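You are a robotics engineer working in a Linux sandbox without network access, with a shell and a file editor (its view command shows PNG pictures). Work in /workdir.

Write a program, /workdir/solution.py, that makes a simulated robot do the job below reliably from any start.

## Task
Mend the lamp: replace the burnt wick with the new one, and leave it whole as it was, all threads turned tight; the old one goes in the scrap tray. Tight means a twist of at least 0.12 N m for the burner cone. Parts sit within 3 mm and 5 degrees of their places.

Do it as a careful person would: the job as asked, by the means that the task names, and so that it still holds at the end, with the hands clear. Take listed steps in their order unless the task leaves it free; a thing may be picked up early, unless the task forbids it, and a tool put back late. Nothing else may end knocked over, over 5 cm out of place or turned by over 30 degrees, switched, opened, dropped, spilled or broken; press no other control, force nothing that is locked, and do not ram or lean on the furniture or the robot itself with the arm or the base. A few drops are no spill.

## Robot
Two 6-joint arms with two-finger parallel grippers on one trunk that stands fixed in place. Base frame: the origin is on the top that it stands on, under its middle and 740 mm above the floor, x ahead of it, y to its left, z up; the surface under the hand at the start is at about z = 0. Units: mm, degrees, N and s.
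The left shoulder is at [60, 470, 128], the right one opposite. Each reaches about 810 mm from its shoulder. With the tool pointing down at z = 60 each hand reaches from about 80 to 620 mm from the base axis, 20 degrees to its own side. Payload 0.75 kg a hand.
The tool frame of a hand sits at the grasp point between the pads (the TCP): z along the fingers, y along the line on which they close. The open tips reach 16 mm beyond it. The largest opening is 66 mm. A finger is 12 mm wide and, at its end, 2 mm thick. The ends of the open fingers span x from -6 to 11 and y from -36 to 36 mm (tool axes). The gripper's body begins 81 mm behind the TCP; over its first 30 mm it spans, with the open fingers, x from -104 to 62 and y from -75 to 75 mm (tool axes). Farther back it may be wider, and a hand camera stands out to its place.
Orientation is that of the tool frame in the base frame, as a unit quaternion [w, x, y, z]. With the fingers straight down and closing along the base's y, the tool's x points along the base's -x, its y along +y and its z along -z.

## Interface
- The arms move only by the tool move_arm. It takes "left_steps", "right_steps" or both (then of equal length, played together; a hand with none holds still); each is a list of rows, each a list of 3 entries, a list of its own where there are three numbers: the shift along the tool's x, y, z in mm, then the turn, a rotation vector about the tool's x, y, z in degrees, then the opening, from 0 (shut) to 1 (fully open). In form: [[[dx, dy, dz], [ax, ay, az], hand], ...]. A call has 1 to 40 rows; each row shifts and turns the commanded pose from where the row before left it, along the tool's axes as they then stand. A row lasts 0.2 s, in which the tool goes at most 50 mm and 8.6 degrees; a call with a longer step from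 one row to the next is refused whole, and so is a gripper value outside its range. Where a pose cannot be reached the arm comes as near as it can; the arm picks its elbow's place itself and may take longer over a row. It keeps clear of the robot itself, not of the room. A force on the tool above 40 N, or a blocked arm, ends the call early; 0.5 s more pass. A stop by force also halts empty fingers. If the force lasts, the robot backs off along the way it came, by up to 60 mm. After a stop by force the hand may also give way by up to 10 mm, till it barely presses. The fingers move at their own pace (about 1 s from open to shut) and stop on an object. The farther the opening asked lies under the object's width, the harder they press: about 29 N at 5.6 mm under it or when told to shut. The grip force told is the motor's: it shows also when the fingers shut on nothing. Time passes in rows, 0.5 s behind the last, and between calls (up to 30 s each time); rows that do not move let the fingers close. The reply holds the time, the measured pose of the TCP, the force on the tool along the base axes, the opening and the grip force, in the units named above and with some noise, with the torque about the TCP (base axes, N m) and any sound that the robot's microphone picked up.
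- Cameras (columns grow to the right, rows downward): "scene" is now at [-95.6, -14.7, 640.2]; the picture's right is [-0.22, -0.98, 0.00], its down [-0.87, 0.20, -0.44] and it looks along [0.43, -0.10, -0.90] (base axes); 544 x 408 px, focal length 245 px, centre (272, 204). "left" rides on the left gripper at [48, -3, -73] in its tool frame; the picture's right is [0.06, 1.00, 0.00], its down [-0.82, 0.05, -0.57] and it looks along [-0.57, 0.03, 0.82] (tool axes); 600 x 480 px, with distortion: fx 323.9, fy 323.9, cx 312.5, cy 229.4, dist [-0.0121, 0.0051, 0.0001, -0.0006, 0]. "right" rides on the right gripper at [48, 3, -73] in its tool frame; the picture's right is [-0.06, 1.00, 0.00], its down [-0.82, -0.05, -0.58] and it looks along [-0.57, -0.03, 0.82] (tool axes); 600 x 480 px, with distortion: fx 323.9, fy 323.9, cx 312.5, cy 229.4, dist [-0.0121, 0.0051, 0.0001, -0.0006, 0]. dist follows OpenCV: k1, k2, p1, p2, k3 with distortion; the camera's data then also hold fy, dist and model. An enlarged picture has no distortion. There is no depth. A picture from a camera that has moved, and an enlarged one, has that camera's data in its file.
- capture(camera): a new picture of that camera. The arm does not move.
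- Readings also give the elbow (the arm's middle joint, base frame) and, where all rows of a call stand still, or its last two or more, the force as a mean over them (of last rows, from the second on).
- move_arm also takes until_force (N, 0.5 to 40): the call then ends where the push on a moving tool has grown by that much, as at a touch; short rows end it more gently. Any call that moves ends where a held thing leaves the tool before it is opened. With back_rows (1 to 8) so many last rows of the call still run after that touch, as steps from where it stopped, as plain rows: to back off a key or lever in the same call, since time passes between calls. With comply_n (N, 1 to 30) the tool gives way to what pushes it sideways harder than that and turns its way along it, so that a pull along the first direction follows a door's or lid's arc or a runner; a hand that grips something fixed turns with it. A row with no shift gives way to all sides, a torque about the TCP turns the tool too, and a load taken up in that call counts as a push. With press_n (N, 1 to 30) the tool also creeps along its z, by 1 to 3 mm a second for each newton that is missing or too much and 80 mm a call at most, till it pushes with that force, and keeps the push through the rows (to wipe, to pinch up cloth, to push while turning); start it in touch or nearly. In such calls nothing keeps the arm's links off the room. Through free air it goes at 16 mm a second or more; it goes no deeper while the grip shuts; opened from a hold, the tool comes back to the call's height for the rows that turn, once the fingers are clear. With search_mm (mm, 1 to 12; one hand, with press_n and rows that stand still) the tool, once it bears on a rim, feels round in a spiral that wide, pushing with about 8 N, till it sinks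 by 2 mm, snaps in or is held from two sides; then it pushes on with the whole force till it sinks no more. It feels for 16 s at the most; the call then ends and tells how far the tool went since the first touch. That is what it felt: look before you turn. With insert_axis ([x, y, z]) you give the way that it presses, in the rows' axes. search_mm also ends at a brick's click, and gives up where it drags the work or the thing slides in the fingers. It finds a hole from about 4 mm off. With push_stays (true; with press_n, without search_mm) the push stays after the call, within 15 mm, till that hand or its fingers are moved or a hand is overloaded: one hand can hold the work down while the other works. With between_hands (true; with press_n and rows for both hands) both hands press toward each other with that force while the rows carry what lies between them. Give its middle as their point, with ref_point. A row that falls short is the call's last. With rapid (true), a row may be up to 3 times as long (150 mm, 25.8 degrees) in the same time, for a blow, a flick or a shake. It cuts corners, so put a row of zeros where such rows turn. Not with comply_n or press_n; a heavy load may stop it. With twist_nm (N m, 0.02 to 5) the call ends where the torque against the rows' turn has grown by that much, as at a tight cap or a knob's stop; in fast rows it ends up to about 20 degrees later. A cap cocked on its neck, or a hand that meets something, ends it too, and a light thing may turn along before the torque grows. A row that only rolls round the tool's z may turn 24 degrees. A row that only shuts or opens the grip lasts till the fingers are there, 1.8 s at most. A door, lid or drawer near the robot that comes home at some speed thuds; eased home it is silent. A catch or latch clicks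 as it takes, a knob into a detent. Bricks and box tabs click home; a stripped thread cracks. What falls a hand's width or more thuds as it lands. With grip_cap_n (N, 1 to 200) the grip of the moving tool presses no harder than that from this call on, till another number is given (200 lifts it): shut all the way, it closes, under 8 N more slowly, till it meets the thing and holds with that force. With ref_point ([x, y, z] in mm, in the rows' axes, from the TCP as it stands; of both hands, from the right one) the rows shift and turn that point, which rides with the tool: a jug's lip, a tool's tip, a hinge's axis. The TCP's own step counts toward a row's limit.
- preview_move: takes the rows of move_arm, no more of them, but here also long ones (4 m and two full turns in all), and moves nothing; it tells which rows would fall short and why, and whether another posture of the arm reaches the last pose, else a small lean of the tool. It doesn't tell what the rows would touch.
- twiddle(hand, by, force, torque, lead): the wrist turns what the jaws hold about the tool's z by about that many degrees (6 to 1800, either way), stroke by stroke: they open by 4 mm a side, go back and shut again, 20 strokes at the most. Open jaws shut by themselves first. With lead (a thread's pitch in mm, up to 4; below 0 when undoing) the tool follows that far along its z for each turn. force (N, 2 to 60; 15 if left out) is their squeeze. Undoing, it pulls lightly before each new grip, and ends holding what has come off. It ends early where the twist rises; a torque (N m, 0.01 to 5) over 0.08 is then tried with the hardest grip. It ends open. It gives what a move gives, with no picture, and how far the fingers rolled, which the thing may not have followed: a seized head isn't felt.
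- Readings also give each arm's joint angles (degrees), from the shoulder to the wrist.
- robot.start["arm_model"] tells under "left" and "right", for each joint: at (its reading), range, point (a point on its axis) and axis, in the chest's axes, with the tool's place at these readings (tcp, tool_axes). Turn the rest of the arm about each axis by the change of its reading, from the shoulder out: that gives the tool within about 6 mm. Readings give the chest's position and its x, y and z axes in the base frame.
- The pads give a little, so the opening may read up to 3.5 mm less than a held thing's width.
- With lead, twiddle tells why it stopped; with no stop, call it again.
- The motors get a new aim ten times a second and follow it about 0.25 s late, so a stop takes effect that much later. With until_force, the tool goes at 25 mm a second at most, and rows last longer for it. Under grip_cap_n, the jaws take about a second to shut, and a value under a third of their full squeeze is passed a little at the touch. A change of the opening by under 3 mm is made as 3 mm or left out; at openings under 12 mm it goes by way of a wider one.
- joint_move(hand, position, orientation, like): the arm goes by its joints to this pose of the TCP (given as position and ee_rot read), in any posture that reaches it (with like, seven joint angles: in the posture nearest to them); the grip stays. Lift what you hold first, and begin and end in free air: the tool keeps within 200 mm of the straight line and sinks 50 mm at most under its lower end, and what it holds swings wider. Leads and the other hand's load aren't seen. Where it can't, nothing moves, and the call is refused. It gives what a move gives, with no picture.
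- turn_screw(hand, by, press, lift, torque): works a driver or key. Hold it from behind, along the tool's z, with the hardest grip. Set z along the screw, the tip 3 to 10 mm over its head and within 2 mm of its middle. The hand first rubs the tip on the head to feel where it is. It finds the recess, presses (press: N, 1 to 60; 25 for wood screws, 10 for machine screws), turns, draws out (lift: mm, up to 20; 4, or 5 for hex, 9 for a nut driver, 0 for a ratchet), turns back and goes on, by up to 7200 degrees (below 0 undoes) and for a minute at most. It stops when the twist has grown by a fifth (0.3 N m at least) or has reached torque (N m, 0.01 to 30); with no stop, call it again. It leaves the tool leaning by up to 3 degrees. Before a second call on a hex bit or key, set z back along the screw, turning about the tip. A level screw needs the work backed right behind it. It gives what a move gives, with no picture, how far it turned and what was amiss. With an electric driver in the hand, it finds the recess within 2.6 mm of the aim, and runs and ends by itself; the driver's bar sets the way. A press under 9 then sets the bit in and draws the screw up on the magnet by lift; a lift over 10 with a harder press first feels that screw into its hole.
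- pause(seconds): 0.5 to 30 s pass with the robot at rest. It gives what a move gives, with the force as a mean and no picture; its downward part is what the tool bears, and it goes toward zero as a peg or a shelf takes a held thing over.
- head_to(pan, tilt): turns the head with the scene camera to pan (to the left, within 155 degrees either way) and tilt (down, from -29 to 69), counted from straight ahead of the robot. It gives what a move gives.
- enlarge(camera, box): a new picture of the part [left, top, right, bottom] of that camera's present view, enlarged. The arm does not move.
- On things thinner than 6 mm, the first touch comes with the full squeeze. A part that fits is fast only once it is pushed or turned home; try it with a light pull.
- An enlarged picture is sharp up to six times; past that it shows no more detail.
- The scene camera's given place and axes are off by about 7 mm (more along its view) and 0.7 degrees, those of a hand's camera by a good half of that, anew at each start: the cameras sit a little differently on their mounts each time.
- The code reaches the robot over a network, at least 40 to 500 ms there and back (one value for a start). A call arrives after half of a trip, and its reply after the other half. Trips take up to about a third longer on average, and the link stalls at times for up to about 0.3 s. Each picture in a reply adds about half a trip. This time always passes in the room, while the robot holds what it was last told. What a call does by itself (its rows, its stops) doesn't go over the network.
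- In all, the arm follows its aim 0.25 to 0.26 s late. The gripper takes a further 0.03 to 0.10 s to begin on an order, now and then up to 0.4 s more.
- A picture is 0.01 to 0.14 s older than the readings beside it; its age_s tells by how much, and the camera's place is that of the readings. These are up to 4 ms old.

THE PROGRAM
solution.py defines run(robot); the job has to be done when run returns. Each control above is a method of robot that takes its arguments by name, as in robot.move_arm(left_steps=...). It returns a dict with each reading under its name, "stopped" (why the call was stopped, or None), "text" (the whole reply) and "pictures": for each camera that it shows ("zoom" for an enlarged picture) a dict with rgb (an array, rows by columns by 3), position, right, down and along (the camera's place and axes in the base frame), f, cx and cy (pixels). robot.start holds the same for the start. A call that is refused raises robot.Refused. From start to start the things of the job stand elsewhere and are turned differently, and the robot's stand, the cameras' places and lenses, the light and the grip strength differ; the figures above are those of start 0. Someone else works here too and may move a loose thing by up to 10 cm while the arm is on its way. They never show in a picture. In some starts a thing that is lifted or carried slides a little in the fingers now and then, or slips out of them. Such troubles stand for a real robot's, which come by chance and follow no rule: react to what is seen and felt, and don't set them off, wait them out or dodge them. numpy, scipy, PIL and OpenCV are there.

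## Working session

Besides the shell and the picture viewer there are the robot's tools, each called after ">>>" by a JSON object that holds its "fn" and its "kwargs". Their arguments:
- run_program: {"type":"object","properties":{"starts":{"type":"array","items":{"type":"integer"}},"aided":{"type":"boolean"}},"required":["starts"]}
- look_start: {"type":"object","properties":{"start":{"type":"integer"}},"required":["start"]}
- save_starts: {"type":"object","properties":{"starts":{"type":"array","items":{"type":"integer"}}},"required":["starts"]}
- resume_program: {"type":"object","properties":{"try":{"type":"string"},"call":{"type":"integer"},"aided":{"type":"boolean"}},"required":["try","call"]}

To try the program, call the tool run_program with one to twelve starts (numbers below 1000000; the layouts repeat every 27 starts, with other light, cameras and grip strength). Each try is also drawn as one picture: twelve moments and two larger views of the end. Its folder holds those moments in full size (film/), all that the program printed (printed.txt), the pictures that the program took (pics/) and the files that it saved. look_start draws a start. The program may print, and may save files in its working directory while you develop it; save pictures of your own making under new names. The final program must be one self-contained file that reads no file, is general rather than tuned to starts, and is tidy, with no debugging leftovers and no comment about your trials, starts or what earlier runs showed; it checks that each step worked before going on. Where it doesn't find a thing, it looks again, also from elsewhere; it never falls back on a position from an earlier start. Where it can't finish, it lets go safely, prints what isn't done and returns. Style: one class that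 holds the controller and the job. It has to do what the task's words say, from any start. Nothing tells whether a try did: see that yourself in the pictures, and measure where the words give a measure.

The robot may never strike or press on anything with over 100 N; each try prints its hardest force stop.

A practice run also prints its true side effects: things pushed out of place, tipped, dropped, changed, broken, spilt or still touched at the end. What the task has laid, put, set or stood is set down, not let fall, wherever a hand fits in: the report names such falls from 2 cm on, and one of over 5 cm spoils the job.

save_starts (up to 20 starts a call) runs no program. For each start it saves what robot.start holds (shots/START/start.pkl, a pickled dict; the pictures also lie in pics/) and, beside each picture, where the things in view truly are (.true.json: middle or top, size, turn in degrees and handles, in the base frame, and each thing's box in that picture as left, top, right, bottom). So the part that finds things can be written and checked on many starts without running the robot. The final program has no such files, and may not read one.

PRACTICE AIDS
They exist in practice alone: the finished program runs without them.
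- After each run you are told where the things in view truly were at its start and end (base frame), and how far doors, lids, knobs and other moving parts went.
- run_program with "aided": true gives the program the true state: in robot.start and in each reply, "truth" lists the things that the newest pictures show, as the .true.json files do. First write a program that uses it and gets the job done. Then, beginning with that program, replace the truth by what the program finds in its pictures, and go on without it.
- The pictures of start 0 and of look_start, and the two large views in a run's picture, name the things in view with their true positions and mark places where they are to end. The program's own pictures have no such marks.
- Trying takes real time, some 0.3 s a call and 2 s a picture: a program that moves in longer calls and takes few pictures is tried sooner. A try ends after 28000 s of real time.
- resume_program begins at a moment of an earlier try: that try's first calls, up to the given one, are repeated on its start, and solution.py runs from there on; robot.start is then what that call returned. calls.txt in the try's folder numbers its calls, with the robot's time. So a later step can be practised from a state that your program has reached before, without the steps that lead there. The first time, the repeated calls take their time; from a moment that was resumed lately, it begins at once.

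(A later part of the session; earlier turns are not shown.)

```bash
cd /workdir && cat src/d_plan.py
```

```text
    # ---------------------------------------------------------------- planning

    def hand_points(self, hand, opening):
        """Points on the fingers, the gripper's body and what it holds, in the tool frame."""
        points = [(x, side * (opening / 2 + y), 16.7 - depth)
                  for depth, side in product((0, 6, 14, 24, 36, 50, 65, 80), (1, -1))
                  for x, y in product((-2 - 0.17 * depth, 9 + 0.23 * depth), (0, 2 + 0.3 * depth))]
        for x, y, z in product(np.linspace(-104, 62, 7), np.linspace(-75, 75, 7), (-81, -111, -160)):
            if z == -81 or abs(y) == 75 or abs(x + 21) == 83:
                rounded = 110 / max(np.hypot(x, y), 110)
                points.append((x * rounded, y * rounded, z))
        if self.held(hand):
            point, axes = self.local_pose(self.held(hand))
            points += [point + axes @ (r * np.cos(angle), r * np.sin(angle), z)
                       for r, z in self.bands(self.held(hand))[0].reshape(-1, 2)[::3]
                       for angle in np.radians(np.arange(0, 360, 45))]
        return np.array(points)

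    def distance(self, name, points):
        """About how far points are from a thing; below zero inside it."""
        point, axes = self.pose(name)
        x, y, z = np.moveaxis((points - point) @ axes, -1, 0)
        if name in FACES:
            half, (y0, z0), (y1, z1), _ = FACES[name][0]
            above = ((z - z0) * (y1 - y0) - (y - y0) * (z1 - z0)) / np.hypot(y1 - y0, z1 - z0)
            return np.max([np.abs(x) - half, y0 - y, y - y1, z - z1, above], axis=0)
        radius, nearest = np.hypot(x, y), np.inf
        for r0, z0, r1, z1 in self.bands(name)[0]:
            if z1 > z0:
                nearest = np.minimum(nearest, np.maximum(radius - max(r0, r1), np.maximum(z0 - z, z - z1)))
        return nearest

    def room(self, points, ignore=()):
        """How far points are from the robot's trunk and from all that stands on the table."""
        x, y, z = np.moveaxis(points, -1, 0)
        gaps = [np.hypot(x - MAST_TOP[0] * z / MAST_TOP[2], y) - 25, np.maximum(np.hypot(x, y) - 55, z - 105)]
        gaps += [np.maximum(np.hypot(x - at[0], y - at[1]) - 110, z - at[2]) for at in self.shoulder.values()]
        gaps += [self.distance(name, points) for name, thing in self.things.items() if not thing.hand and name not in ignore]
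        return np.min(gaps, axis=0)

    def clearance(self, hand, joints, opening, ignore=()):
        """Least room round the arm, its hand and its load, for arrays of joint readings.

        The table counts for the gripper's body, and for all of the hand unless it is ignored.
        """
        elbow, wrist, point, axes = self.links(hand, joints + self.offsets(hand))
        own = self.hand_points(hand, opening)
        points = point[..., None, :] + own @ np.swapaxes(axes, -1, -2)
        share = np.linspace(0, 1, 7)[:, None]
        arm = np.concatenate([elbow[..., None, :] + share * (end - elbow)[..., None, :]
                              for end in (wrist, (elbow + self.shoulder[hand]) / 2)], axis=-2)
        low = points[..., own[:, 2] < -80 if "table" in ignore else slice(None), 2]
        return np.min([self.room(points, ignore).min(-1), self.room(arm, ignore).min(-1) - 45, low.min(-1)], axis=0)

    def choose(self, hand, points, axes, rises, opening, ignore, costs=0.0):
        """Cost and index of the best of some tool poses, from which the tool must also rise so far."""
        joints = self.joints_for(hand, points[:, None] + np.outer(rises, UP), axes[:, None])
        slack = np.minimum(joints - JOINT_LOW, JOINT_HIGH - joints)
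        cramped = np.maximum(1 - slack / (20, 8, 45, 40, 8, 20), 0) ** 2
        costs = costs + 4 * cramped.sum(-1).max(-1) + np.abs(joints[:, 0]) @ (0, 0, 0, 0.01, 0, 0.003)
        costs = np.where(self.within_range(joints).all(1), costs, np.inf)
        best = np.inf, 0
        for index in np.argsort(costs):
            if costs[index] >= best[0]:
                break
            room = self.clearance(hand, joints[index], opening, ignore).min()
            if room > 3:
                best = min(best, (costs[index] + 5 * max(1 - room / 25, 0) ** 2, index))
        return best

    def travel(self, hand, goal):
        """Go to joint readings by the quickest way that keeps clear of everything."""
        start, detours = self.joints[hand], []
        for joints in (start, goal):
            point, axes = self.tool(hand, joints)
            raised = self.joints_for(hand, point + np.outer((30, 70, 120, 180, 250), UP), axes)
            drawn_in = [np.r_[joints[0], arm, joints[5]] for arm in ((-27, 90, 0, 117), (-5, 70, 0, 115))]
            detours.append([joints, *raised[self.within_range(raised)], *drawn_in])
        ways = [self.through([start, first, second, goal]) for first, second in product(*detours)]
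        best = np.inf, None
        for path in sorted(ways, key=len):
            if len(path) < best[0]:
                room = self.clearance(hand, np.vstack([start, path]), self.width(hand))
                points = self.tool(hand, np.vstack([start, path]))[0]
                wanted = np.min([room[end] + 0.3 * np.linalg.norm(points - points[end], axis=1) for end in (0, -1)], axis=0)
                if room.min() > min(room[0], room[-1], 10) - 3:
                    best = min(best, (len(path) + 2 * np.max(np.minimum(wanted, 30) - room), path), key=lambda way: way[0])
        if best[1] is None:
            raise RuntimeError(f"the {hand} hand finds no clear way")
        if not self.follow(hand, best[1]):
            raise LookupError("lamp", f"or something else has stopped the {hand} hand")

    def through(self, corners):
        """Joint readings, row by row, along straight legs between corners."""
        legs = [a + np.outer(self.easing(np.abs((b - a) / JOINT_PACE).max()), b - a)
                for a, b in zip(corners, corners[1:]) if np.abs(b - a).max() > 1e-6]
        return np.vstack(legs or corners[-1:])

    def go(self, hand, point, axes):
        """Travel to a true pose, after the other arm has got out of the way."""
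        for other in set(HANDS) - {hand}:
            self.stow(other)
        self.travel(hand, self.joints_for(hand, point, axes))

    def lookout(self, hand, inward, reach=180, height=360):
        """Joint readings for looking over the table from a waist turned inward by so much."""
        heading = -inward if hand == "left" else inward
        point = self.shoulder[hand] * (1, 1, 0) + self.about(2, heading) @ (reach, 0, height)
        return self.joints_for(hand, point, self.pointing_down(heading))

    def stow(self, hand):
        if abs(self.tool(hand)[0][1]) < 380 or self.tool(hand)[0][2] < 300:
            self.travel(hand, self.lookout(hand, 20))
```

```bash
cd /workdir && cat src/e_job.py
```

```text
    # ----------------------------------------------------------------- finding

    def survey(self):
        """Views of the whole table, from the scene camera and from each free hand."""
        views = []
        for hand in HANDS:
            self.stow(hand)
        for hand in HANDS:
            if not self.held(hand):
                self.fingers(hand, FULL_OPENING)
                for inward in (35, 65, 90) if hand == "left" else (65, 90):
                    self.travel(hand, self.lookout(hand, inward))
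                    views.append(self.snap(hand))
        return views + [self.snap("scene")]

    def stances(self, name, lying=False):
        """The heights and axes in which a thing may rest on the table."""
        if name in FACES:
            yaws = range(-140, -39, 10) if name == "leaflet" else range(0, 180, 12)
            return [(0, self.about(2, yaw)) for yaw in yaws]
        if lying:
            return [(self.foot_height(name, LYING[name]), self.about(2, yaw) @ self.about(1, LYING[name]))
                    for yaw in range(0, 360, 20)]
        return [(0, np.eye(3))]

    def foot_height(self, name, tilt):
        """How high the middle of a part's foot is when the part touches the ground at a tilt."""
        r, z = self.bands(name)[0].reshape(-1, 2).T
        angle = np.radians(tilt)[..., None]
        return np.max(r * np.sin(angle) - z * np.cos(angle), axis=-1)

    def find(self, name, views):
        """Seek a thing in views and keep its pose; tell whether it was found."""
        found = self.search(views, name, self.stances(name), CELL.get(name, 120))
        if name in LYING and (not found or found[0][0] < 0.8):
            found = sorted(found + self.search(views, name, self.stances(name, True), 160), key=lambda each: -each[0])
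        if not found or found[0][0] < 0.6:
            return False
        self.put(name, *found[0][1], sigma=(25, 25, 0.1, 0.05, 0.05, 5))
        for view in views:
            self.measure(view, name, 6 + view.focal[0] * self.wobble(view), loose=(0,) * 6, least=0.45)
        return True

    def look_around(self, names):
        """Find things, looking again from other places if one does not show."""
        views = self.survey()
        for name in names:
            for reach in (320, 400, None):
                if self.find(name, views):
                    break
                if reach is None:
                    raise RuntimeError(f"the {name} is nowhere to be seen")
                for hand in HANDS:
                    if not self.held(hand):
                        for inward in (50, 85):
                            self.travel(hand, self.lookout(hand, inward, reach, 320))
                            views.append(self.snap(hand))
                        self.stow(hand)

    def look(self, hand):
        """A view from a hand's camera, after checking in it how the hand holds its load."""
        view = self.snap(hand)
        if self.held(hand):
            self.measure(view, self.held(hand), 20, loose=(3, 0, 6, 0, 3, 0))
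        return view

    def sight(self, hand, name, radius=25):
        """Measure a thing with a hand's camera and return the view."""
        view = self.look(hand)
        if not self.measure(view, name, radius, loose=(15, 15, 0, 0, 0, 10 * (name == "tray" or self.lies(name)))):
            raise LookupError(name, "is not where it was")
        return view

    def face(self, hand, name):
        """Go to where the lamp or the tray is in plain view of a hand's camera."""
        back, height = (210, 250) if self.held(hand) == "shade" else (15, 190 if name == "tray" else self.top(name) + 90)
        heading, lean = np.reshape(np.meshgrid(range(0, 360, 15), (0, -15, 15, -30, 30)), (2, -1))
        axes = self.pointing_down(heading, lean)
        points = self.where(name) + axes @ (back, 0, -height)
        cost, index = self.choose(hand, points, axes, (0,), self.width(hand), (), 0.1 * np.abs(lean))
        if cost < np.inf:
            self.go(hand, points[index], axes[index])

    def sits(self, view, name):
        """Whether a view shows a part upright in its seat; if so it counts as on the lamp."""
        others = self.on_lamp
        self.stack(others + [name])
        self.measure(view, "lamp", 40)
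        self.stack(others)
        self.put(name, *self.seat_pose(name), sigma=(0,) * 6)
        found = self.best_fit(view, name, 12, (1.5, 1.5, 1.5, 1.5, 1.5, 0))
        del self.things[name]
        if found and found.merit > 0.23:
            self.stack(others + [name])
        return name in self.on_lamp

    def in_tray(self, view, name):
        """Whether a view shows a part in the tray."""
        stances = [(height + TRAY_FLOOR, axes) for lying in (True, False) for height, axes in self.stances(name, lying)]
        found = self.search([view], name, stances, 120, [(middle - 60, middle + 60) for middle in self.where("tray")[:2]])
        return any(score > 0.3 and self.distance("tray", point + self.top(name) / 2 * axes[:, 2] * (1, 1, 0)) < -3
                   for score, (point, axes) in found)

    def lies(self, name):
        return self.pose(name)[1][2, 2] < 0.7

    # ---------------------------------------------------------------- handling

    def stack(self, parts):
        """Record which parts are on the lamp; they are seen as one thing with it."""
        self.on_lamp = parts
        self.shapes["lamp"] = PROFILES["lamp"] + [[(r, z + PARTS[name].seat, surface) for r, z, surface in line]
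                                                  for name in parts for line in PROFILES[name]]

    def top(self, name):
        return self.bands(name)[0][:, 1::2].max()

    def top_without(self, name):
        """Height of the lamp without one of its parts."""
        return max([134] + [PARTS[other].seat + self.top(other) for other in self.on_lamp if other != name])

    def seat_pose(self, name):
        return self.where("lamp") + PARTS[name].seat * UP, np.eye(3)

    def part_pose(self, name):
        return self.seat_pose(name) if name in self.on_lamp else self.pose(name)

    def grasp_point(self, name, axes, pose=None):
        """Where the grasp point of a tool with these axes has to be to grip a part."""
        point, own_axes = pose or self.part_pose(name)
        pad = (2, 0, 14) if own_axes[2, 2] < 0.7 else (0, 0, 10) if name == "cone" else (2, 0, 10)
        return point + PARTS[name].grip * own_axes[:, 2] - axes @ pad

    def plan_grasp(self, hand, name, lean, support):
        """The best grasp of a part with the fingers at an angle to its axis, and how far to rise before and after."""
        point, own_axes = self.seat_pose(name) if support == "lamp" else self.pose(name)
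        axes = own_axes @ self.pointing_down(np.arange(0, 360, 15), lean)
        slant = np.degrees(np.arccos(-axes[:, 2, 2].clip(-1, 1)))
        costs = 0.03 * (abs(lean) + slant) + 5 * (abs(lean) > 60)
        costs[(np.abs(axes[:, 2, 1]) > 0.05) | (slant > 50) | (slant > 1) * (name == "cone" and own_axes[2, 2] > 0.7)] = np.inf
        points = self.grasp_point(name, axes, (point, own_axes))
        top = max(point[2] + self.top(name) * own_axes[2, 2], self.top_without(name) * (support == "lamp"))
        hover = max(top + 33 - points[0, 2], 40)
        lift = max(hover, (self.top_without(name) + 12 - point[2]) * (support == "lamp"))
        cost, index = self.choose(hand, points, axes, (0, hover, lift), PARTS[name].width + 24, (support, "table"), costs)
        return SimpleNamespace(cost=cost, hand=hand, axes=axes[index], hover=hover, lift=lift, support=support)

    def best_grasp(self, name, wanted, place):
        """The best grasp by either hand, seeing to it that a part for the lamp can be put on as it is held."""
        grasps = []
        for hand, lean in product([self.lamp_hand] if name in self.on_lamp else HANDS, LEANS):
            grasp = self.plan_grasp(hand, name, lean, "lamp" if name in self.on_lamp else name)
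            if place == "lamp" and grasp.cost < np.inf:
                grasp.cost += min(self.plan_grasp(hand, name, lean, "lamp").cost if hand == wanted else np.inf, 8)
            else:
                grasp.cost += 8 * (hand != wanted)
            grasps.append(grasp)
        return min(grasps, key=lambda grasp: grasp.cost)

    def close_on(self, name, grasp):
        """Look at a part from above, go down round it and shut the fingers."""
        hand, axes, part = grasp.hand, grasp.axes, PARTS[name]
        self.fingers(hand, FULL_OPENING)
        self.go(hand, self.grasp_point(name, axes) + grasp.hover * UP, axes)
        self.sight(hand, grasp.support, 70)
        self.move(hand, self.grasp_point(name, axes) + grasp.hover * UP, axes, within=2)
        self.sight(hand, grasp.support)
        self.fingers(hand, part.width + 24)
        self.move(hand, self.grasp_point(name, axes), axes, step=8, within=1.2)
        self.measure(self.snap(hand), grasp.support, 12)
        self.squeeze(hand, name)

    def squeeze(self, hand, name):
        self.relax(hand)
        if abs(self.fingers(hand, 0, grip_cap_n=PARTS[name].squeeze) - PARTS[name].width + 1) > 4.5:
            raise LookupError(name, "has been missed by the fingers")

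    def pick(self, name, grasp):
        """Take a part up and tell which hand holds it."""
        if grasp.cost == np.inf:
            raise RuntimeError(f"no hand can get at the {name}")
        hand = grasp.hand
        raised = 0.0
        if name == "cone" and name in self.on_lamp:
            raised = self.unscrew(grasp)
        else:
            self.close_on(name, grasp)
        (point, axes), (tool_point, tool_axes) = self.part_pose(name), self.tool(hand)
        point = point + raised * UP
        grip = (point + PARTS[name].grip * axes[:, 2] - tool_point) @ tool_axes * (1, 0, 1)
        along = axes[:, 2] @ tool_axes
        axes = self.about(1, np.degrees(np.arctan2(along[0], along[2])))
        self.put(name, grip - PARTS[name].grip * axes[:, 2], axes, hand, sigma=(0.8, 0.2, 1.5, 0.3, 0.5, 0))
        self.stack([other for other in self.on_lamp if other != name])
        self.doubt("lamp", (1, 1))
        self.move(hand, tool_point + (grasp.lift - raised) * UP, grasp.axes, step=10)
        return hand

    def tool_for(self, hand, foot, axes):
        """Tool poses at which the held part has its foot and axes so."""
        point, own_axes = self.local_pose(self.held(hand))
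        tool_axes = axes @ own_axes.T
        return foot - tool_axes @ point, tool_axes

    def let_go(self, hand, rise):
        """Open the fingers on a part that has been set down, and draw the hand up."""
        name = self.held(hand)
        self.relax(hand)
        del self.things[name]
        self.fingers(hand, PARTS[name].width + 20)
        self.rise(hand, rise, step=8)
        self.fingers(hand, FULL_OPENING)

    def free_spots(self, name, hands, wanted_room):
        """Spots on the table for a part, and what speaks against each."""
        spots = np.array([(x, y, 0.0) for x in range(20, 381, 20) for y in range(-340, 341, 20)])
        room = self.room(spots + 10 * UP) - self.bands(name)[0][:, 0::2].max()
        costs = 0.1 * np.maximum(wanted_room - room, 0) + 0.003 * np.linalg.norm(spots - self.where("lamp"), axis=1)
        for other in self.things.keys() & {"lamp", "tray", "new wick", "cone"} - {name}:
            needed = 170 if name == "chimney" or other == "lamp" else 110
            costs += 0.04 * np.maximum(needed - np.linalg.norm(spots - self.where(other), axis=1), 0)
        for hand in hands:
            costs += 0.02 * np.maximum(np.linalg.norm(spots[:, :2] - self.shoulder[hand][:2], axis=1) - 470, 0)
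        best = [index for index in np.argsort(costs) if room[index] > 25][:60]
        return spots[best], costs[best]

    def set_down(self, hand, foot, axes):
        """Lower the held part till it rests at a pose, and let it go."""
        name = self.held(hand)
        point, tool_axes = self.tool_for(hand, foot, axes)
        self.move(hand, point + 10 * UP, tool_axes, step=10)
        self.feel_down(hand, point, tool_axes, 15)
        point = np.r_[self.where(name)[:2], foot[2]]
        self.let_go(hand, 50)
        self.put(name, point, axes, sigma=(2, 2, 0.1, 0.05, 0.05, 0))

    def park(self, hand, name, taker):
        """Stand the held part on a free spot where a hand can take it again.

        A part that is held crosswise is laid down instead, so that it can be gripped at a slant.
        """
        tilt = LYING[name] * 1.0 if self.local_pose(name)[1][2, 2] > -0.4 else 0.0
        spots, costs = self.free_spots(name, {hand, taker}, 130 if tilt else 60)
        spot, yaw, spin = np.reshape(np.meshgrid(range(len(spots)), range(0, 360, 20), (0, 180)[:1 + bool(tilt)]), (3, -1))
        axes = self.about(2, yaw) @ self.about(1, tilt) @ self.about(2, spin)
        feet = spots[spot] + self.foot_height(name, tilt) * UP
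        outward = (feet - self.shoulder[taker]) * (1, 1, 0)
        costs = costs[spot] + 6 * np.abs(np.sum(axes[..., 2] * outward, axis=1)) / np.linalg.norm(outward, axis=1)
        points, tool_axes = self.tool_for(hand, feet, axes)
        cost, index = self.choose(hand, points, tool_axes, (0, 45), PARTS[name].width + 24, ("table",), costs)
        if cost == np.inf:
            raise RuntimeError(f"there is no room to set the {name} down")
        self.go(hand, points[index] + 45 * UP, tool_axes[index])
        self.look(hand)
        self.set_down(hand, feet[index], axes[index])
        self.sight(hand, name)

    def scrap(self, hand, name):
        """Lay the held wick in the tray, slanting so that it comes to lie; tell whether the hand reaches."""
        yaw, spin, tilt = np.reshape(np.meshgrid(range(0, 360, 15), (0, 180), (30, 38, 70, LYING[name])), (3, -1))
        axes = self.about(2, yaw) @ self.about(1, tilt) @ self.about(2, spin)
        offsets = self.about(2, yaw) @ (-22, 0, TRAY_FLOOR) + np.outer(self.foot_height(name, tilt), UP)
        for looked in (False, True):
            points, tool_axes = self.tool_for(hand, self.where("tray") + offsets, axes)
            costs = 0.1 * np.maximum(38 - tilt, 0) + 100 * np.maximum(tool_axes[:, 2, 2] + 0.7, 0)
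            cost, index = self.choose(hand, points, tool_axes, (0, 60), 30, ("table", "tray"), costs)
            if cost > 8 + 2 * looked:
                return False
            if not looked:
                self.face(hand, "tray")
                self.sight(hand, "tray", 60)
        self.go(hand, points[index] + 60 * UP, tool_axes[index])
        self.set_down(hand, self.where("tray") + offsets[index], axes[index])
        del self.things[name]
        self.face(hand, "tray")
        if not self.in_tray(self.sight(hand, "tray"), name):
            raise LookupError(name, "does not show in the tray")
        return True

    def fit_on(self, hand, name):
        """Put the held part in its seat on the lamp; tell whether the hand could go there."""
        part, spins = PARTS[name], self.about(2, np.arange(0, 360, 10))
        if hand != self.lamp_hand or self.local_pose(name)[1][2, 2] > -0.85:
            return False
        if name == "shade":
            self.face(hand, "lamp")
            self.sight(hand, "lamp", 60)
        above = self.top_without(name) + 12 - part.seat
        points, axes = self.tool_for(hand, self.seat_pose(name)[0], spins)
        costs = 0.0
        if name == "cone":
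            costs = 0.1 * np.abs(self.joints_for(hand, points, axes)[:, 5] - self.stroke_range(hand)[0])
        cost, index = self.choose(hand, points, axes, (0, above), part.width + 20, ("lamp",), costs)
        if cost == np.inf:
            return False
        self.go(hand, points[index] + above * UP, axes[index])
        self.seat(hand, name, spins[index], above)
        if name == "cone":
            self.screw_on(hand)
        self.let_go(hand, max(self.top_without(name), part.seat + self.top(name)) + 40 - self.tool(hand)[0][2])
        self.doubt("lamp", (1, 1))
        if not self.sits(self.snap(hand), name):
            raise LookupError(name, "does not show in its seat")
        return True

    def seat(self, hand, name, spin, above):
        """Lower the held part into its seat from so far above; if it stands on the rim, try a little beside."""
        entry = PARTS[name].entry
        rest = THREAD_LENGTH * (name == "cone")

        def hover(height, aside, within):
            point, axes = self.tool_for(hand, self.seat_pose(name)[0] + aside, spin)
            self.move(hand, point + height * UP, axes, step=8, within=within, tip=self.local_pose(name)[0])
            return point + rest * UP, axes

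        def aim(radius):
            return self.look(hand) if name == "shade" else self.sight(hand, "lamp", radius)

        aim(50)
        hover(above, 0, 1.5)
        for attempt in range(10):
            aside = self.about(2, 137 * attempt) @ (np.sqrt(attempt), 0, 0)
            hover(rest + entry + 8, aside, 1.0)
            aim(20)
            point, axes = hover(rest + entry + 3, aside, 0.7)
            if self.feel_down(hand, point, axes, 8) < 0.5 * entry:
                return
            self.relax(hand)
            self.rise(hand, 6, step=5)
        raise RuntimeError(f"the {name} does not go into its seat")

    # -------------------------------------------------------------- the thread

    def cone_joints(self, hand, height, spin):
        """Joint readings for gripping the cone, so far above its seat, with the wrist at an angle."""
        point = self.where("lamp") + (PARTS["cone"].seat + PARTS["cone"].grip + 10 + height) * UP
        heading = np.degrees(np.arctan2(*(point - self.shoulder[hand])[1::-1]))
        joints = self.joints_for(hand, point, self.pointing_down(heading))
        return joints + np.multiply.outer(spin - joints[5], np.eye(6)[5])

    def stroke_range(self, hand):
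        """The widest range through which the wrist can turn over the lamp without meeting anything."""
        spins = np.arange(-150, 151, 10)
        free = self.clearance(hand, self.cone_joints(hand, 0, spins), 50, ("lamp",)) > 3
        runs = np.split(spins, np.flatnonzero(np.diff(free)) + 1)[int(not free[0])::2]
        return max(runs, key=len)[[0, -1]]

    def turn(self, hand, by, press, pace, **options):
        """Turn the gripped cone along its thread, pressing the lamp down so that it does not turn too.

        Tells how far the wrist went and whether it went all the way.
        """
        start, (point, axes) = self.joints[hand], self.tool(hand)
        change = self.joints_for(hand, point - THREAD_PITCH * by / 360 * UP, axes) - start + by * np.eye(6)[5]
        lead = self.push_lead(hand, -press * UP)
        self.play(hand, np.array([start + lead] * 2))
        count = int(abs(by) / pace) + 1
        done = self.play(hand, start + lead + np.outer(np.r_[1:count + 1, count] / count, change), **options)
        self.relax(hand)
        return abs(self.joints[hand][5] - start[5]), done

    def regrip(self, hand, height, spin):
        """Let the cone go, turn the wrist back and grip it again."""
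        self.fingers(hand, 46)
        self.follow(hand, self.through([self.joints[hand], self.cone_joints(hand, height + 2, spin)]))
        self.doubt("lamp", (1, 1))
        self.sight(hand, "lamp", 20)
        self.move(hand, *self.tool(hand, self.cone_joints(hand, height, spin)), step=5, within=0.8)
        self.squeeze(hand, "cone")

    def unscrew(self, grasp):
        """Grip the cone, turn it off its thread and lift it a little; tell how far above its seat it is."""
        hand, needed = grasp.hand, THREAD_ANGLE + 90
        low, high = self.stroke_range(hand)
        grasp.axes = self.tool(hand, self.cone_joints(hand, 0, high))[1]
        self.close_on("cone", grasp)
        turned = self.turn(hand, -40, 6, 4)[0]
        while turned < 4 * THREAD_ANGLE:
            turned += self.turn(hand, max(low - self.joints[hand][5], turned - needed), 3, 8)[0]
            if turned > needed - 10:
                point, grasp.axes = self.tool(hand)
                self.rise(hand, 10, step=5)
                lamp = self.best_fit(self.snap(hand), "lamp", 25, (3, 3, 10, 0, 0, 0))
                if not lamp or self.pose("lamp", lamp.state)[0][2] < 4:
                    return THREAD_LENGTH + self.tool(hand)[0][2] - point[2]
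                self.move(hand, point, step=3)
                self.relax(hand)
                needed += high - low
            self.regrip(hand, min(THREAD_PITCH * turned / 360, THREAD_LENGTH), high)
        raise RuntimeError("the cone does not come off its thread")

    def screw_on(self, hand):
        """Turn the cone down its thread till it meets its seat, then tighten it."""
        low, high = self.stroke_range(hand)
        cone, turned = self.things.pop("cone"), 0.0
        self.stack(self.on_lamp + ["cone"])
        self.relax(hand)
        while turned < 2.5 * THREAD_ANGLE:
            angle, free = self.turn(hand, high - self.joints[hand][5], 4, 5, twist_nm=0.1)
            turned += angle
            if not free:
                break
            self.regrip(hand, max(THREAD_LENGTH - THREAD_PITCH * turned / 360, 0), low)
        for _ in range(3):
            if not self.turn(hand, 20, 6, 1, twist_nm=0.2)[1]:
                break
        self.stack(self.on_lamp[:-1])
        self.things["cone"] = cone

    # ----------------------------------------------------------------- the job

    def bring(self, name, place):
        """Take a part to the table, the tray or the lamp, by way of the table if it must change hands."""
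        wanted, missing = self.lamp_hand, []
        for _ in range(10):
            try:
                while missing:
                    self.recover(missing[-1])
                    missing.pop()
                hand = self.things[name].hand if name in self.things else None
                hand = hand or self.pick(name, self.best_grasp(name, wanted, place))
                if place == "table":
                    return self.park(hand, name, wanted)
                if self.scrap(hand, name) if place == "tray" else self.fit_on(hand, name):
                    return
                if place == "tray":
                    wanted = HANDS[hand == "left"]
                self.park(hand, name, wanted)
            except LookupError as mishap:
                print("The", *mishap.args)
                missing.append(mishap.args[0])
        raise RuntimeError(f"the {name} could not be brought to the {place}")

    def back_off(self):
        """Free the fingers of what they have not taken hold of, and draw low hands straight up."""
        for hand in HANDS:
            if not self.held(hand):
                self.fingers(hand, self.width(hand) + 20)
            point, axes = self.tool(hand)
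            heights = [height for height in (30, 60, 90, 140) if point[2] + height < 330
                       and self.within_range(self.joints_for(hand, point + height * UP, axes))]
            if heights:
                self.rise(hand, heights[-1])

    def recover(self, name):
        """After a mishap, find the thing again: in its seat on the lamp, or anywhere on the table."""
        self.back_off()
        if name in self.on_lamp:
            name = "lamp"
        if name in PARTS and all(PARTS[other].seat <= PARTS[name].seat for other in self.on_lamp):
            self.fingers(self.lamp_hand, FULL_OPENING)
            self.face(self.lamp_hand, "lamp")
            if self.sits(self.snap(self.lamp_hand), name):
                return
        self.look_around([name])

    def mend(self):
        self.stack(["burnt wick", "cone", "chimney", "shade"])
        for hand in HANDS:
            self.measure(self.view_of(hand, self.robot.start["pictures"][hand]), "fingers", 40)
        self.look_around(["lamp", "leaflet", "tray", "block", "new wick"])
        self.lamp_hand = min(HANDS, key=lambda hand: np.linalg.norm(self.where("lamp") - self.shoulder[hand]))
        for name, place in STEPS:
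            self.bring(name, place)
        for hand in HANDS:
            self.stow(hand)
```

```bash
cd /workdir && cat dbg.py exp.py build.py lg.sh sm.sh snapf.py rec.py
```

```text
import pickle, copy, time, traceback, functools
np.set_printoptions(precision=1, suppress=True, linewidth=200)
LOG = open('log.txt', 'w')
def say(*a):
    print(*a, file=LOG, flush=True)


class Spy:
    def __init__(self, robot):
        self.robot, self.start, self.Refused = robot, robot.start, robot.Refused
        self.log, self.shots, self.truth = [('start', {}, self.lean(robot.start))], 0, {}
        self.note(robot.start)

    @staticmethod
    def lean(r):
        d = dict(r)
        d['pictures'] = {c: {a: b for a, b in p.items() if a != 'rgb'} for c, p in r.get('pictures', {}).items()}
        d.pop('arm_model', None)
        return d

    def note(self, r):
        for t in r.get('truth') or []:
            if 'centre' in t: self.truth[t['name']] = t

    def __getattr__(self, name):
        def call(**kw):
            r = getattr(self.robot, name)(**kw)
            self.log.append((name, kw, self.lean(r)))
            self.note(r)
            self.shots += bool(r.get('pictures'))
            if r.get('stopped') or name not in ('move_arm', 'capture', 'enlarge') or 'out of reach' in r['text'] or 'sound' in r['text'].lower():
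                say('   !! call', len(self.log) - 1, name, '|', r.get('stopped'), '|', ' '.join(l for l in r['text'].splitlines() if not l.startswith(('left_', 'right_', 'chest', 'head', 'clock')))[:300])
            return r
        return call


TRUE = {'lamp': 'blue lamp base', 'cone': 'burner cone', 'chimney': 'glass chimney', 'shade': 'lamp shade', 'tray': 'scrap tray'}
class Dev(LampMender):
    KEEP = ('state', 'covariance', 'slot', 'things', 'shapes', 'joints', 'on_lamp', 'lamp_hand')

    def __init__(self, robot):
        self.records = []
        super().__init__(Spy(robot))

    def stamp(self):
        return 'c%d t%.0f' % (len(self.robot.log) - 1, self.reading['clock'])

    def view_of(self, camera, picture):
        view = super().view_of(camera, picture)
        view.shot = self.robot.shots
        self.record(view, 'snap', ())
        return view

    def record(self, view, what, args):
        d = {k: copy.deepcopy(getattr(self, k)) for k in self.KEEP}
        d['reading'] = Spy.lean(self.reading)
        self.records.append(dict(self=d, shot=view.shot, camera=view.camera, what=what, args=args, call=len(self.robot.log) - 1, truth=dict(self.robot.truth)))

    def true_of(self, name):
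        t = self.robot.truth.get(TRUE.get(name, name))
        return 'true %s z%.0f tilt %s yaw %s' % (np.array(t['centre'][:2]), t['foot_top_z'][0], t['tilt'], t['yaw']) if t else ''

    def best_fit(self, *a):
        self.last_fit = super().best_fit(*a); return self.last_fit

    def sits(self, view, name):
        self.record(view, 'sits', (name,)); r = super().sits(view, name); f = self.last_fit
        say('     ', self.stamp(), 'shot', view.shot, 'sits', name, r, f and 'm%.2f q%.2f s%.0f d%s' % (f.merit, f.quality, f.strain, (f.state - self.state)[self.slot[name]]), self.true_of(name), '|', self.true_of('lamp')); return r

    def in_tray(self, view, name):
        self.record(view, 'in_tray', (name,)); r = super().in_tray(view, name); say('      in_tray', r, self.true_of(name)); return r

    def recover(self, name):
        say('  #### recover', name, traceback.format_exc().splitlines()[-1]); return super().recover(name)

    def seat(self, hand, name, *a):
        self.checkpoint('seat_' + name.replace(' ', '')); super().seat(hand, name, *a); self.checkpoint('seated_' + name.replace(' ', ''))

    def measure(self, view, name, *a, **k):
        self.record(view, 'measure', (name, a, k))
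        self.last_fit = None
        before = self.local_pose(name)[0].copy() if name in self.things else 0
        ok = super().measure(view, name, *a, **k)
        f = self.last_fit
        extra = ''
        if name in self.things:
            extra = '%s d%s' % (self.where(name), self.local_pose(name)[0] - before)
            if self.things[name].hand: extra += ' inhand %s rot %s' % (self.local_pose(name)[0], self.state[self.slot[name]][3:5])
        say('     ', self.stamp(), 'shot', view.shot, 'rec', len(self.records) - 1, view.camera, 'measure', name, 'ok' if ok else 'NO', f and ('m%.2f q%.2f s%.0f' % (f.merit, f.quality, f.strain)), extra, self.true_of(name))
        return ok

    def search(self, views, name, *a, **k):
        t = time.time()
        found = super().search(views, name, *a, **k)
        say('     search', name, '%.0fs' % (time.time() - t), [(round(s, 2), p[0].round().tolist()) for s, p in found[:4]])
        return found

    def tell(self, hand, tag, aim=None):
        p, R = self.tool(hand)
        r = self.reading
        say('   ', self.stamp(), tag, hand, 'tcp', p, '' if aim is None else 'err %s' % (p - aim), 'F', r[hand + '_contact_force'], 'Tz', r[hand + '_ft_torque'][2], 'w', r[hand + '_grip_width'], 'q', self.joints[hand].round())

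    def move(self, hand, point, *a, **k):
        n = len(self.robot.log); r = super().move(hand, point, *a, **k); self.tell(hand, 'move*%d' % (len(self.robot.log) - n), point); return r

    def travel(self, hand, goal):
        super().travel(hand, goal); self.tell(hand, 'travel', self.tool(hand, goal)[0])

    def feel_down(self, hand, point, *a):
        self.feeling = point
        try: return super().feel_down(hand, point, *a)
        finally: self.feeling = None

    def follow(self, hand, *a, **k):
        r = super().follow(hand, *a, **k)
        if getattr(self, 'feeling', None) is not None: self.tell(hand, '  feel %.1f' % (self.tool(hand, a[0][-1])[0][2] - self.feeling[2]), self.feeling)
        return r

    def squeeze(self, hand, name):
        try: super().squeeze(hand, name)
        finally: self.tell(hand, 'squeeze %s' % self.reading[hand + '_grasp_force'])

    def relax(self, hand):
        r, p = self.reading, self.tool(hand)[0]; super().relax(hand)
        say('    relax: F', r[hand + '_contact_force'], 'Tz', r[hand + '_ft_torque'][2], 'moved', self.tool(hand)[0] - p)

    def turn(self, hand, by, *a, **k):
        r = super().turn(hand, by, *a, **k); self.tell(hand, 'turn %.0f %s %s -> %.0f %s' % (by, a, k, *r))
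        if self.robot.truth: self.robot.capture(camera=hand); say('        ', self.true_of('lamp'), '|', self.true_of('cone'))
        return r

    def choose(self, hand, points, axes, *a):
        r = super().choose(hand, points, axes, *a); len(a[0]) == 2 and say('    choose', hand, '%.1f' % r[0], points[r[1]], 'z', axes[r[1]][:, 2].round(2).tolist()); return r

    def pick(self, name, g):
        say('    grasp', g.hand, '%.1f' % g.cost, 'z', g.axes[:, 2].round(2).tolist(), 'hover %.0f lift %.0f' % (g.hover, g.lift)); return super().pick(name, g)

    def bring(self, name, place):
        self.checkpoint('%s>%s' % (name.replace(' ', ''), place)); say('=====', self.stamp(), name, place); return super().bring(name, place)

    def dump(self):
        pickle.dump(dict(points=getattr(self, 'points', {}), log=self.robot.log, records=self.records, last={k: getattr(self, k) for k in self.KEEP}), open('log.pkl', 'wb'))

    def checkpoint(self, tag):
        d = copy.deepcopy({k: v for k, v in self.__dict__.items() if k not in ('robot', 'records', 'points', 'last_fit', 'reading')})
        d['reading'] = Spy.lean(self.reading)
        self.__dict__.setdefault('points', {})[tag] = (len(self.robot.log) - 1, d)

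    @classmethod
    def restore(cls, robot, blob):
        import base64, zlib
        self = cls.__new__(cls)
        self.__dict__.update(pickle.loads(zlib.decompress(base64.b64decode(blob))))
        self.robot, self.records = Spy(robot), []
        return self
def run(robot):
    m = Dev(robot)
    try:
        m.mend()
        print('finished', m.stamp())
    except Exception as e:
        say(traceback.format_exc()); print('FAILED', m.stamp(), repr(e))
    finally:
        m.dump()
import sys,glob
src=''.join(open(f).read() for f in sorted(glob.glob('src/*.py')))
open('core.py','w').write(src)
if len(sys.argv)>1: open('solution.py','w').write(src+''.join('\n\n'+open(f).read() for f in sys.argv[1:] if f!='final'))
#!/bin/bash
# lg.sh RUN [from-pattern] [lines]
sed -e 's/\[ */[/g; s/  */ /g; s/\. / /g; s/\.\]/]/g; s/ measure / /; s/ left / /; s/ right / /' runs/$1/log.txt | grep -v '^ *File\|^ *\^\|^Traceback' | awk -v p="${2:-.}" '$0~p{f=1} f' | head -${3:-200} | cut -c1-${4:-190}
#!/bin/bash
# sm.sh RUN : one line per step and mishap
sed -e 's/\[ */[/g; s/  */ /g; s/\. / /g; s/\.\]/]/g' runs/$1/log.txt | awk '
/=====/{printf "\n%s %s>%s:", $2,$4,$NF; next}
/ turn /{match($0,/-> [0-9]+ [A-Z]/); printf " T%s", substr($0,RSTART+3,RLENGTH-3); next}
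/^ true/{printf "(%s%s %s y%d)", $2,$3,$4,$8; next}
/####/{printf " #%s", $3; next}
/ sits /{match($0,/m[-0-9.]+/); s=$0; sub(/.* sits /,"",s); split(s,a," m"); printf " sits:%s m%s", a[1], substr(a[2],1,4); next}
/measure.* NO /{printf " NO:%s(%s)", $9, $11; next}
/feel/{if(!f)printf " f"; f=1; next}
{f=0}
END{print ""}' | grep -v '^ NO'
import sys,pickle,base64,zlib
L=pickle.load(open(f'runs/{sys.argv[1]}/log.pkl','rb'))
if len(sys.argv)<3: print({k:v[0] for k,v in L['points'].items()}); sys.exit()
n,d=L['points'][sys.argv[2]]
open('snap.py','w').write('BLOB=%r\n'%base64.b64encode(zlib.compress(pickle.dumps(d))))
print('call',n)
from core import *
import dev,pickle,glob,copy
from vis0 import tile
np.set_printoptions(precision=2,suppress=True,linewidth=190)
class Run:
    def __init__(s,name):
        s.d='runs/'+name; s.L=pickle.load(open(s.d+'/log.pkl','rb')); s.recs=s.L['records']
        fs=sorted(glob.glob(s.d+'/pics/*.png')); first=[f for f in fs if '/000_' in f]; s.first=first; n=sum(bool(x[2].get('pictures')) for x in s.L['log'][1:]); s.fs=[None]+[f for f in fs if f not in first][-n:]
        s.start=pickle.load(open('shots/0/start.pkl','rb'))
    def file(s,r):
        return s.fs[r['shot']] if r['shot'] else s.d+'/pics/000_%s.png'%r['camera']
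    def at(s,k,shapes=True):
        r=s.recs[k]
        class R: start=s.start
        m=LampMender(R); keep=m.shapes; m.__dict__.update(copy.deepcopy(r['self']))
        if not shapes or not m.shapes: m.shapes=keep
        p=dev.load(s.file(r)); v=m.view_of(r['camera'],p); v.rgb=p['rgb']
        return m,v,r
    def shot(s,n,**k):
        return s.at([i for i,r in enumerate(s.recs) if r['shot']==n][0],**k)
def over(m,v,names,s=1,state=None,gamma=.75):
    im=(255*(v.rgb/255.)**gamma).astype(np.uint8)
    if s!=1: im=cv2.resize(im,None,fx=s,fy=s,interpolation=cv2.INTER_CUBIC)
    for n in names:
        e=m.outline(v,n)
        if not len(e.points): continue
        uv=m.project(v,n,e.points,state)+.5; g=e.steps.any(1); dev.draw(im,uv[g],s=s,r=.8); dev.draw(im,uv[~g],(0,255,0),s=s,r=.8)
    return im
```

```bash
cd /workdir && ls runs | tail -30; for s in 2 5; do ./sm.sh 017_start$s 2>/dev/null || true; done; ls runs/$(ls runs | tail -1)
```

```text
015_start1
015_start10
015_start11
015_start13
015_start15
015_start20
015_start23
015_start24
015_start4
015_start6
015_start8
015_start9
016_start0
016_start14
016_start2
016_start5
016_start6
016_start9
017_start0
017_start1
017_start11
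017_start14
017_start15
017_start2
017_start20
017_start24
017_start4
017_start5
017_start6
017_start9
c13 shade>table: f
c44 chimney>table: f
c73 cone>table: T39 T([104139] z0 y-147) T260 T([104139] z0 y-147) T300 T([104139] z0 y-147) T210 T([98142] z0 y-147) f
c139 burnt>tray: f
c166 new>lamp: NO:new(NO) NO:new(NO) f sits:new wick True m0.47
c211 cone>lamp: f T302 T([98144] z0 y-148) T300 T([98146] z0 y-149) NO:lamp(m0.12) #lamp NO:lamp(m0.40) NO:lamp(m0.42) T39 T([119149] z0 y34) T260 T([119149] z0 y34) T299 T([119149] z0 y34) T212 T([119149] z0 y34) f T299 T([119151] z0 y33) T300 T([117153] z0 y30) NO:lamp(m0.11) #lamp NO:lamp(m0.39) T40 T([151162] z0 y166) T260 T([152163] z0 y167) T300 T([152163] z0 y167) T209 T([152163] z0 y167) f T293 T([152167] z0 y164) T300 T([152168] z0 y164) T T137 F([152169] z0 y163) T T6 F([152169] z0 y163) sits:cone True m0.52
c492 chimney>lamp: f sits:chimney True m0.44
c531 shade>lamp: NO:shade(m0.10) #shade sits:shade False m0.14 NO:shade(m0.45) f sits:shade True m0.77
c14 shade>table: f
c41 chimney>table: f
c69 cone>table: T40 T([76190] z0 y-108) T260 T([76190] z0 y-108) T300 T([76190] z0 y-108) T209 T([76190] z0 y-108) f
c131 burnt>tray: f
c159 new>lamp: NO:new(NO) NO:new(NO) f sits:new wick True m0.51
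c208 cone>lamp: f T294 T([75192] z0 y-108) T298 T([75194] z0 y-107) T T124 F([76194] z0 y-107) T T14 F([76194] z0 y-108) sits:cone True m0.55
c280 chimney>lamp: f sits:chimney True m0.51
c319 shade>lamp: f sits:shade True m0.75
calls.txt
film
film.png
log.pkl
log.txt
pics
printed.txt
solution.py
```

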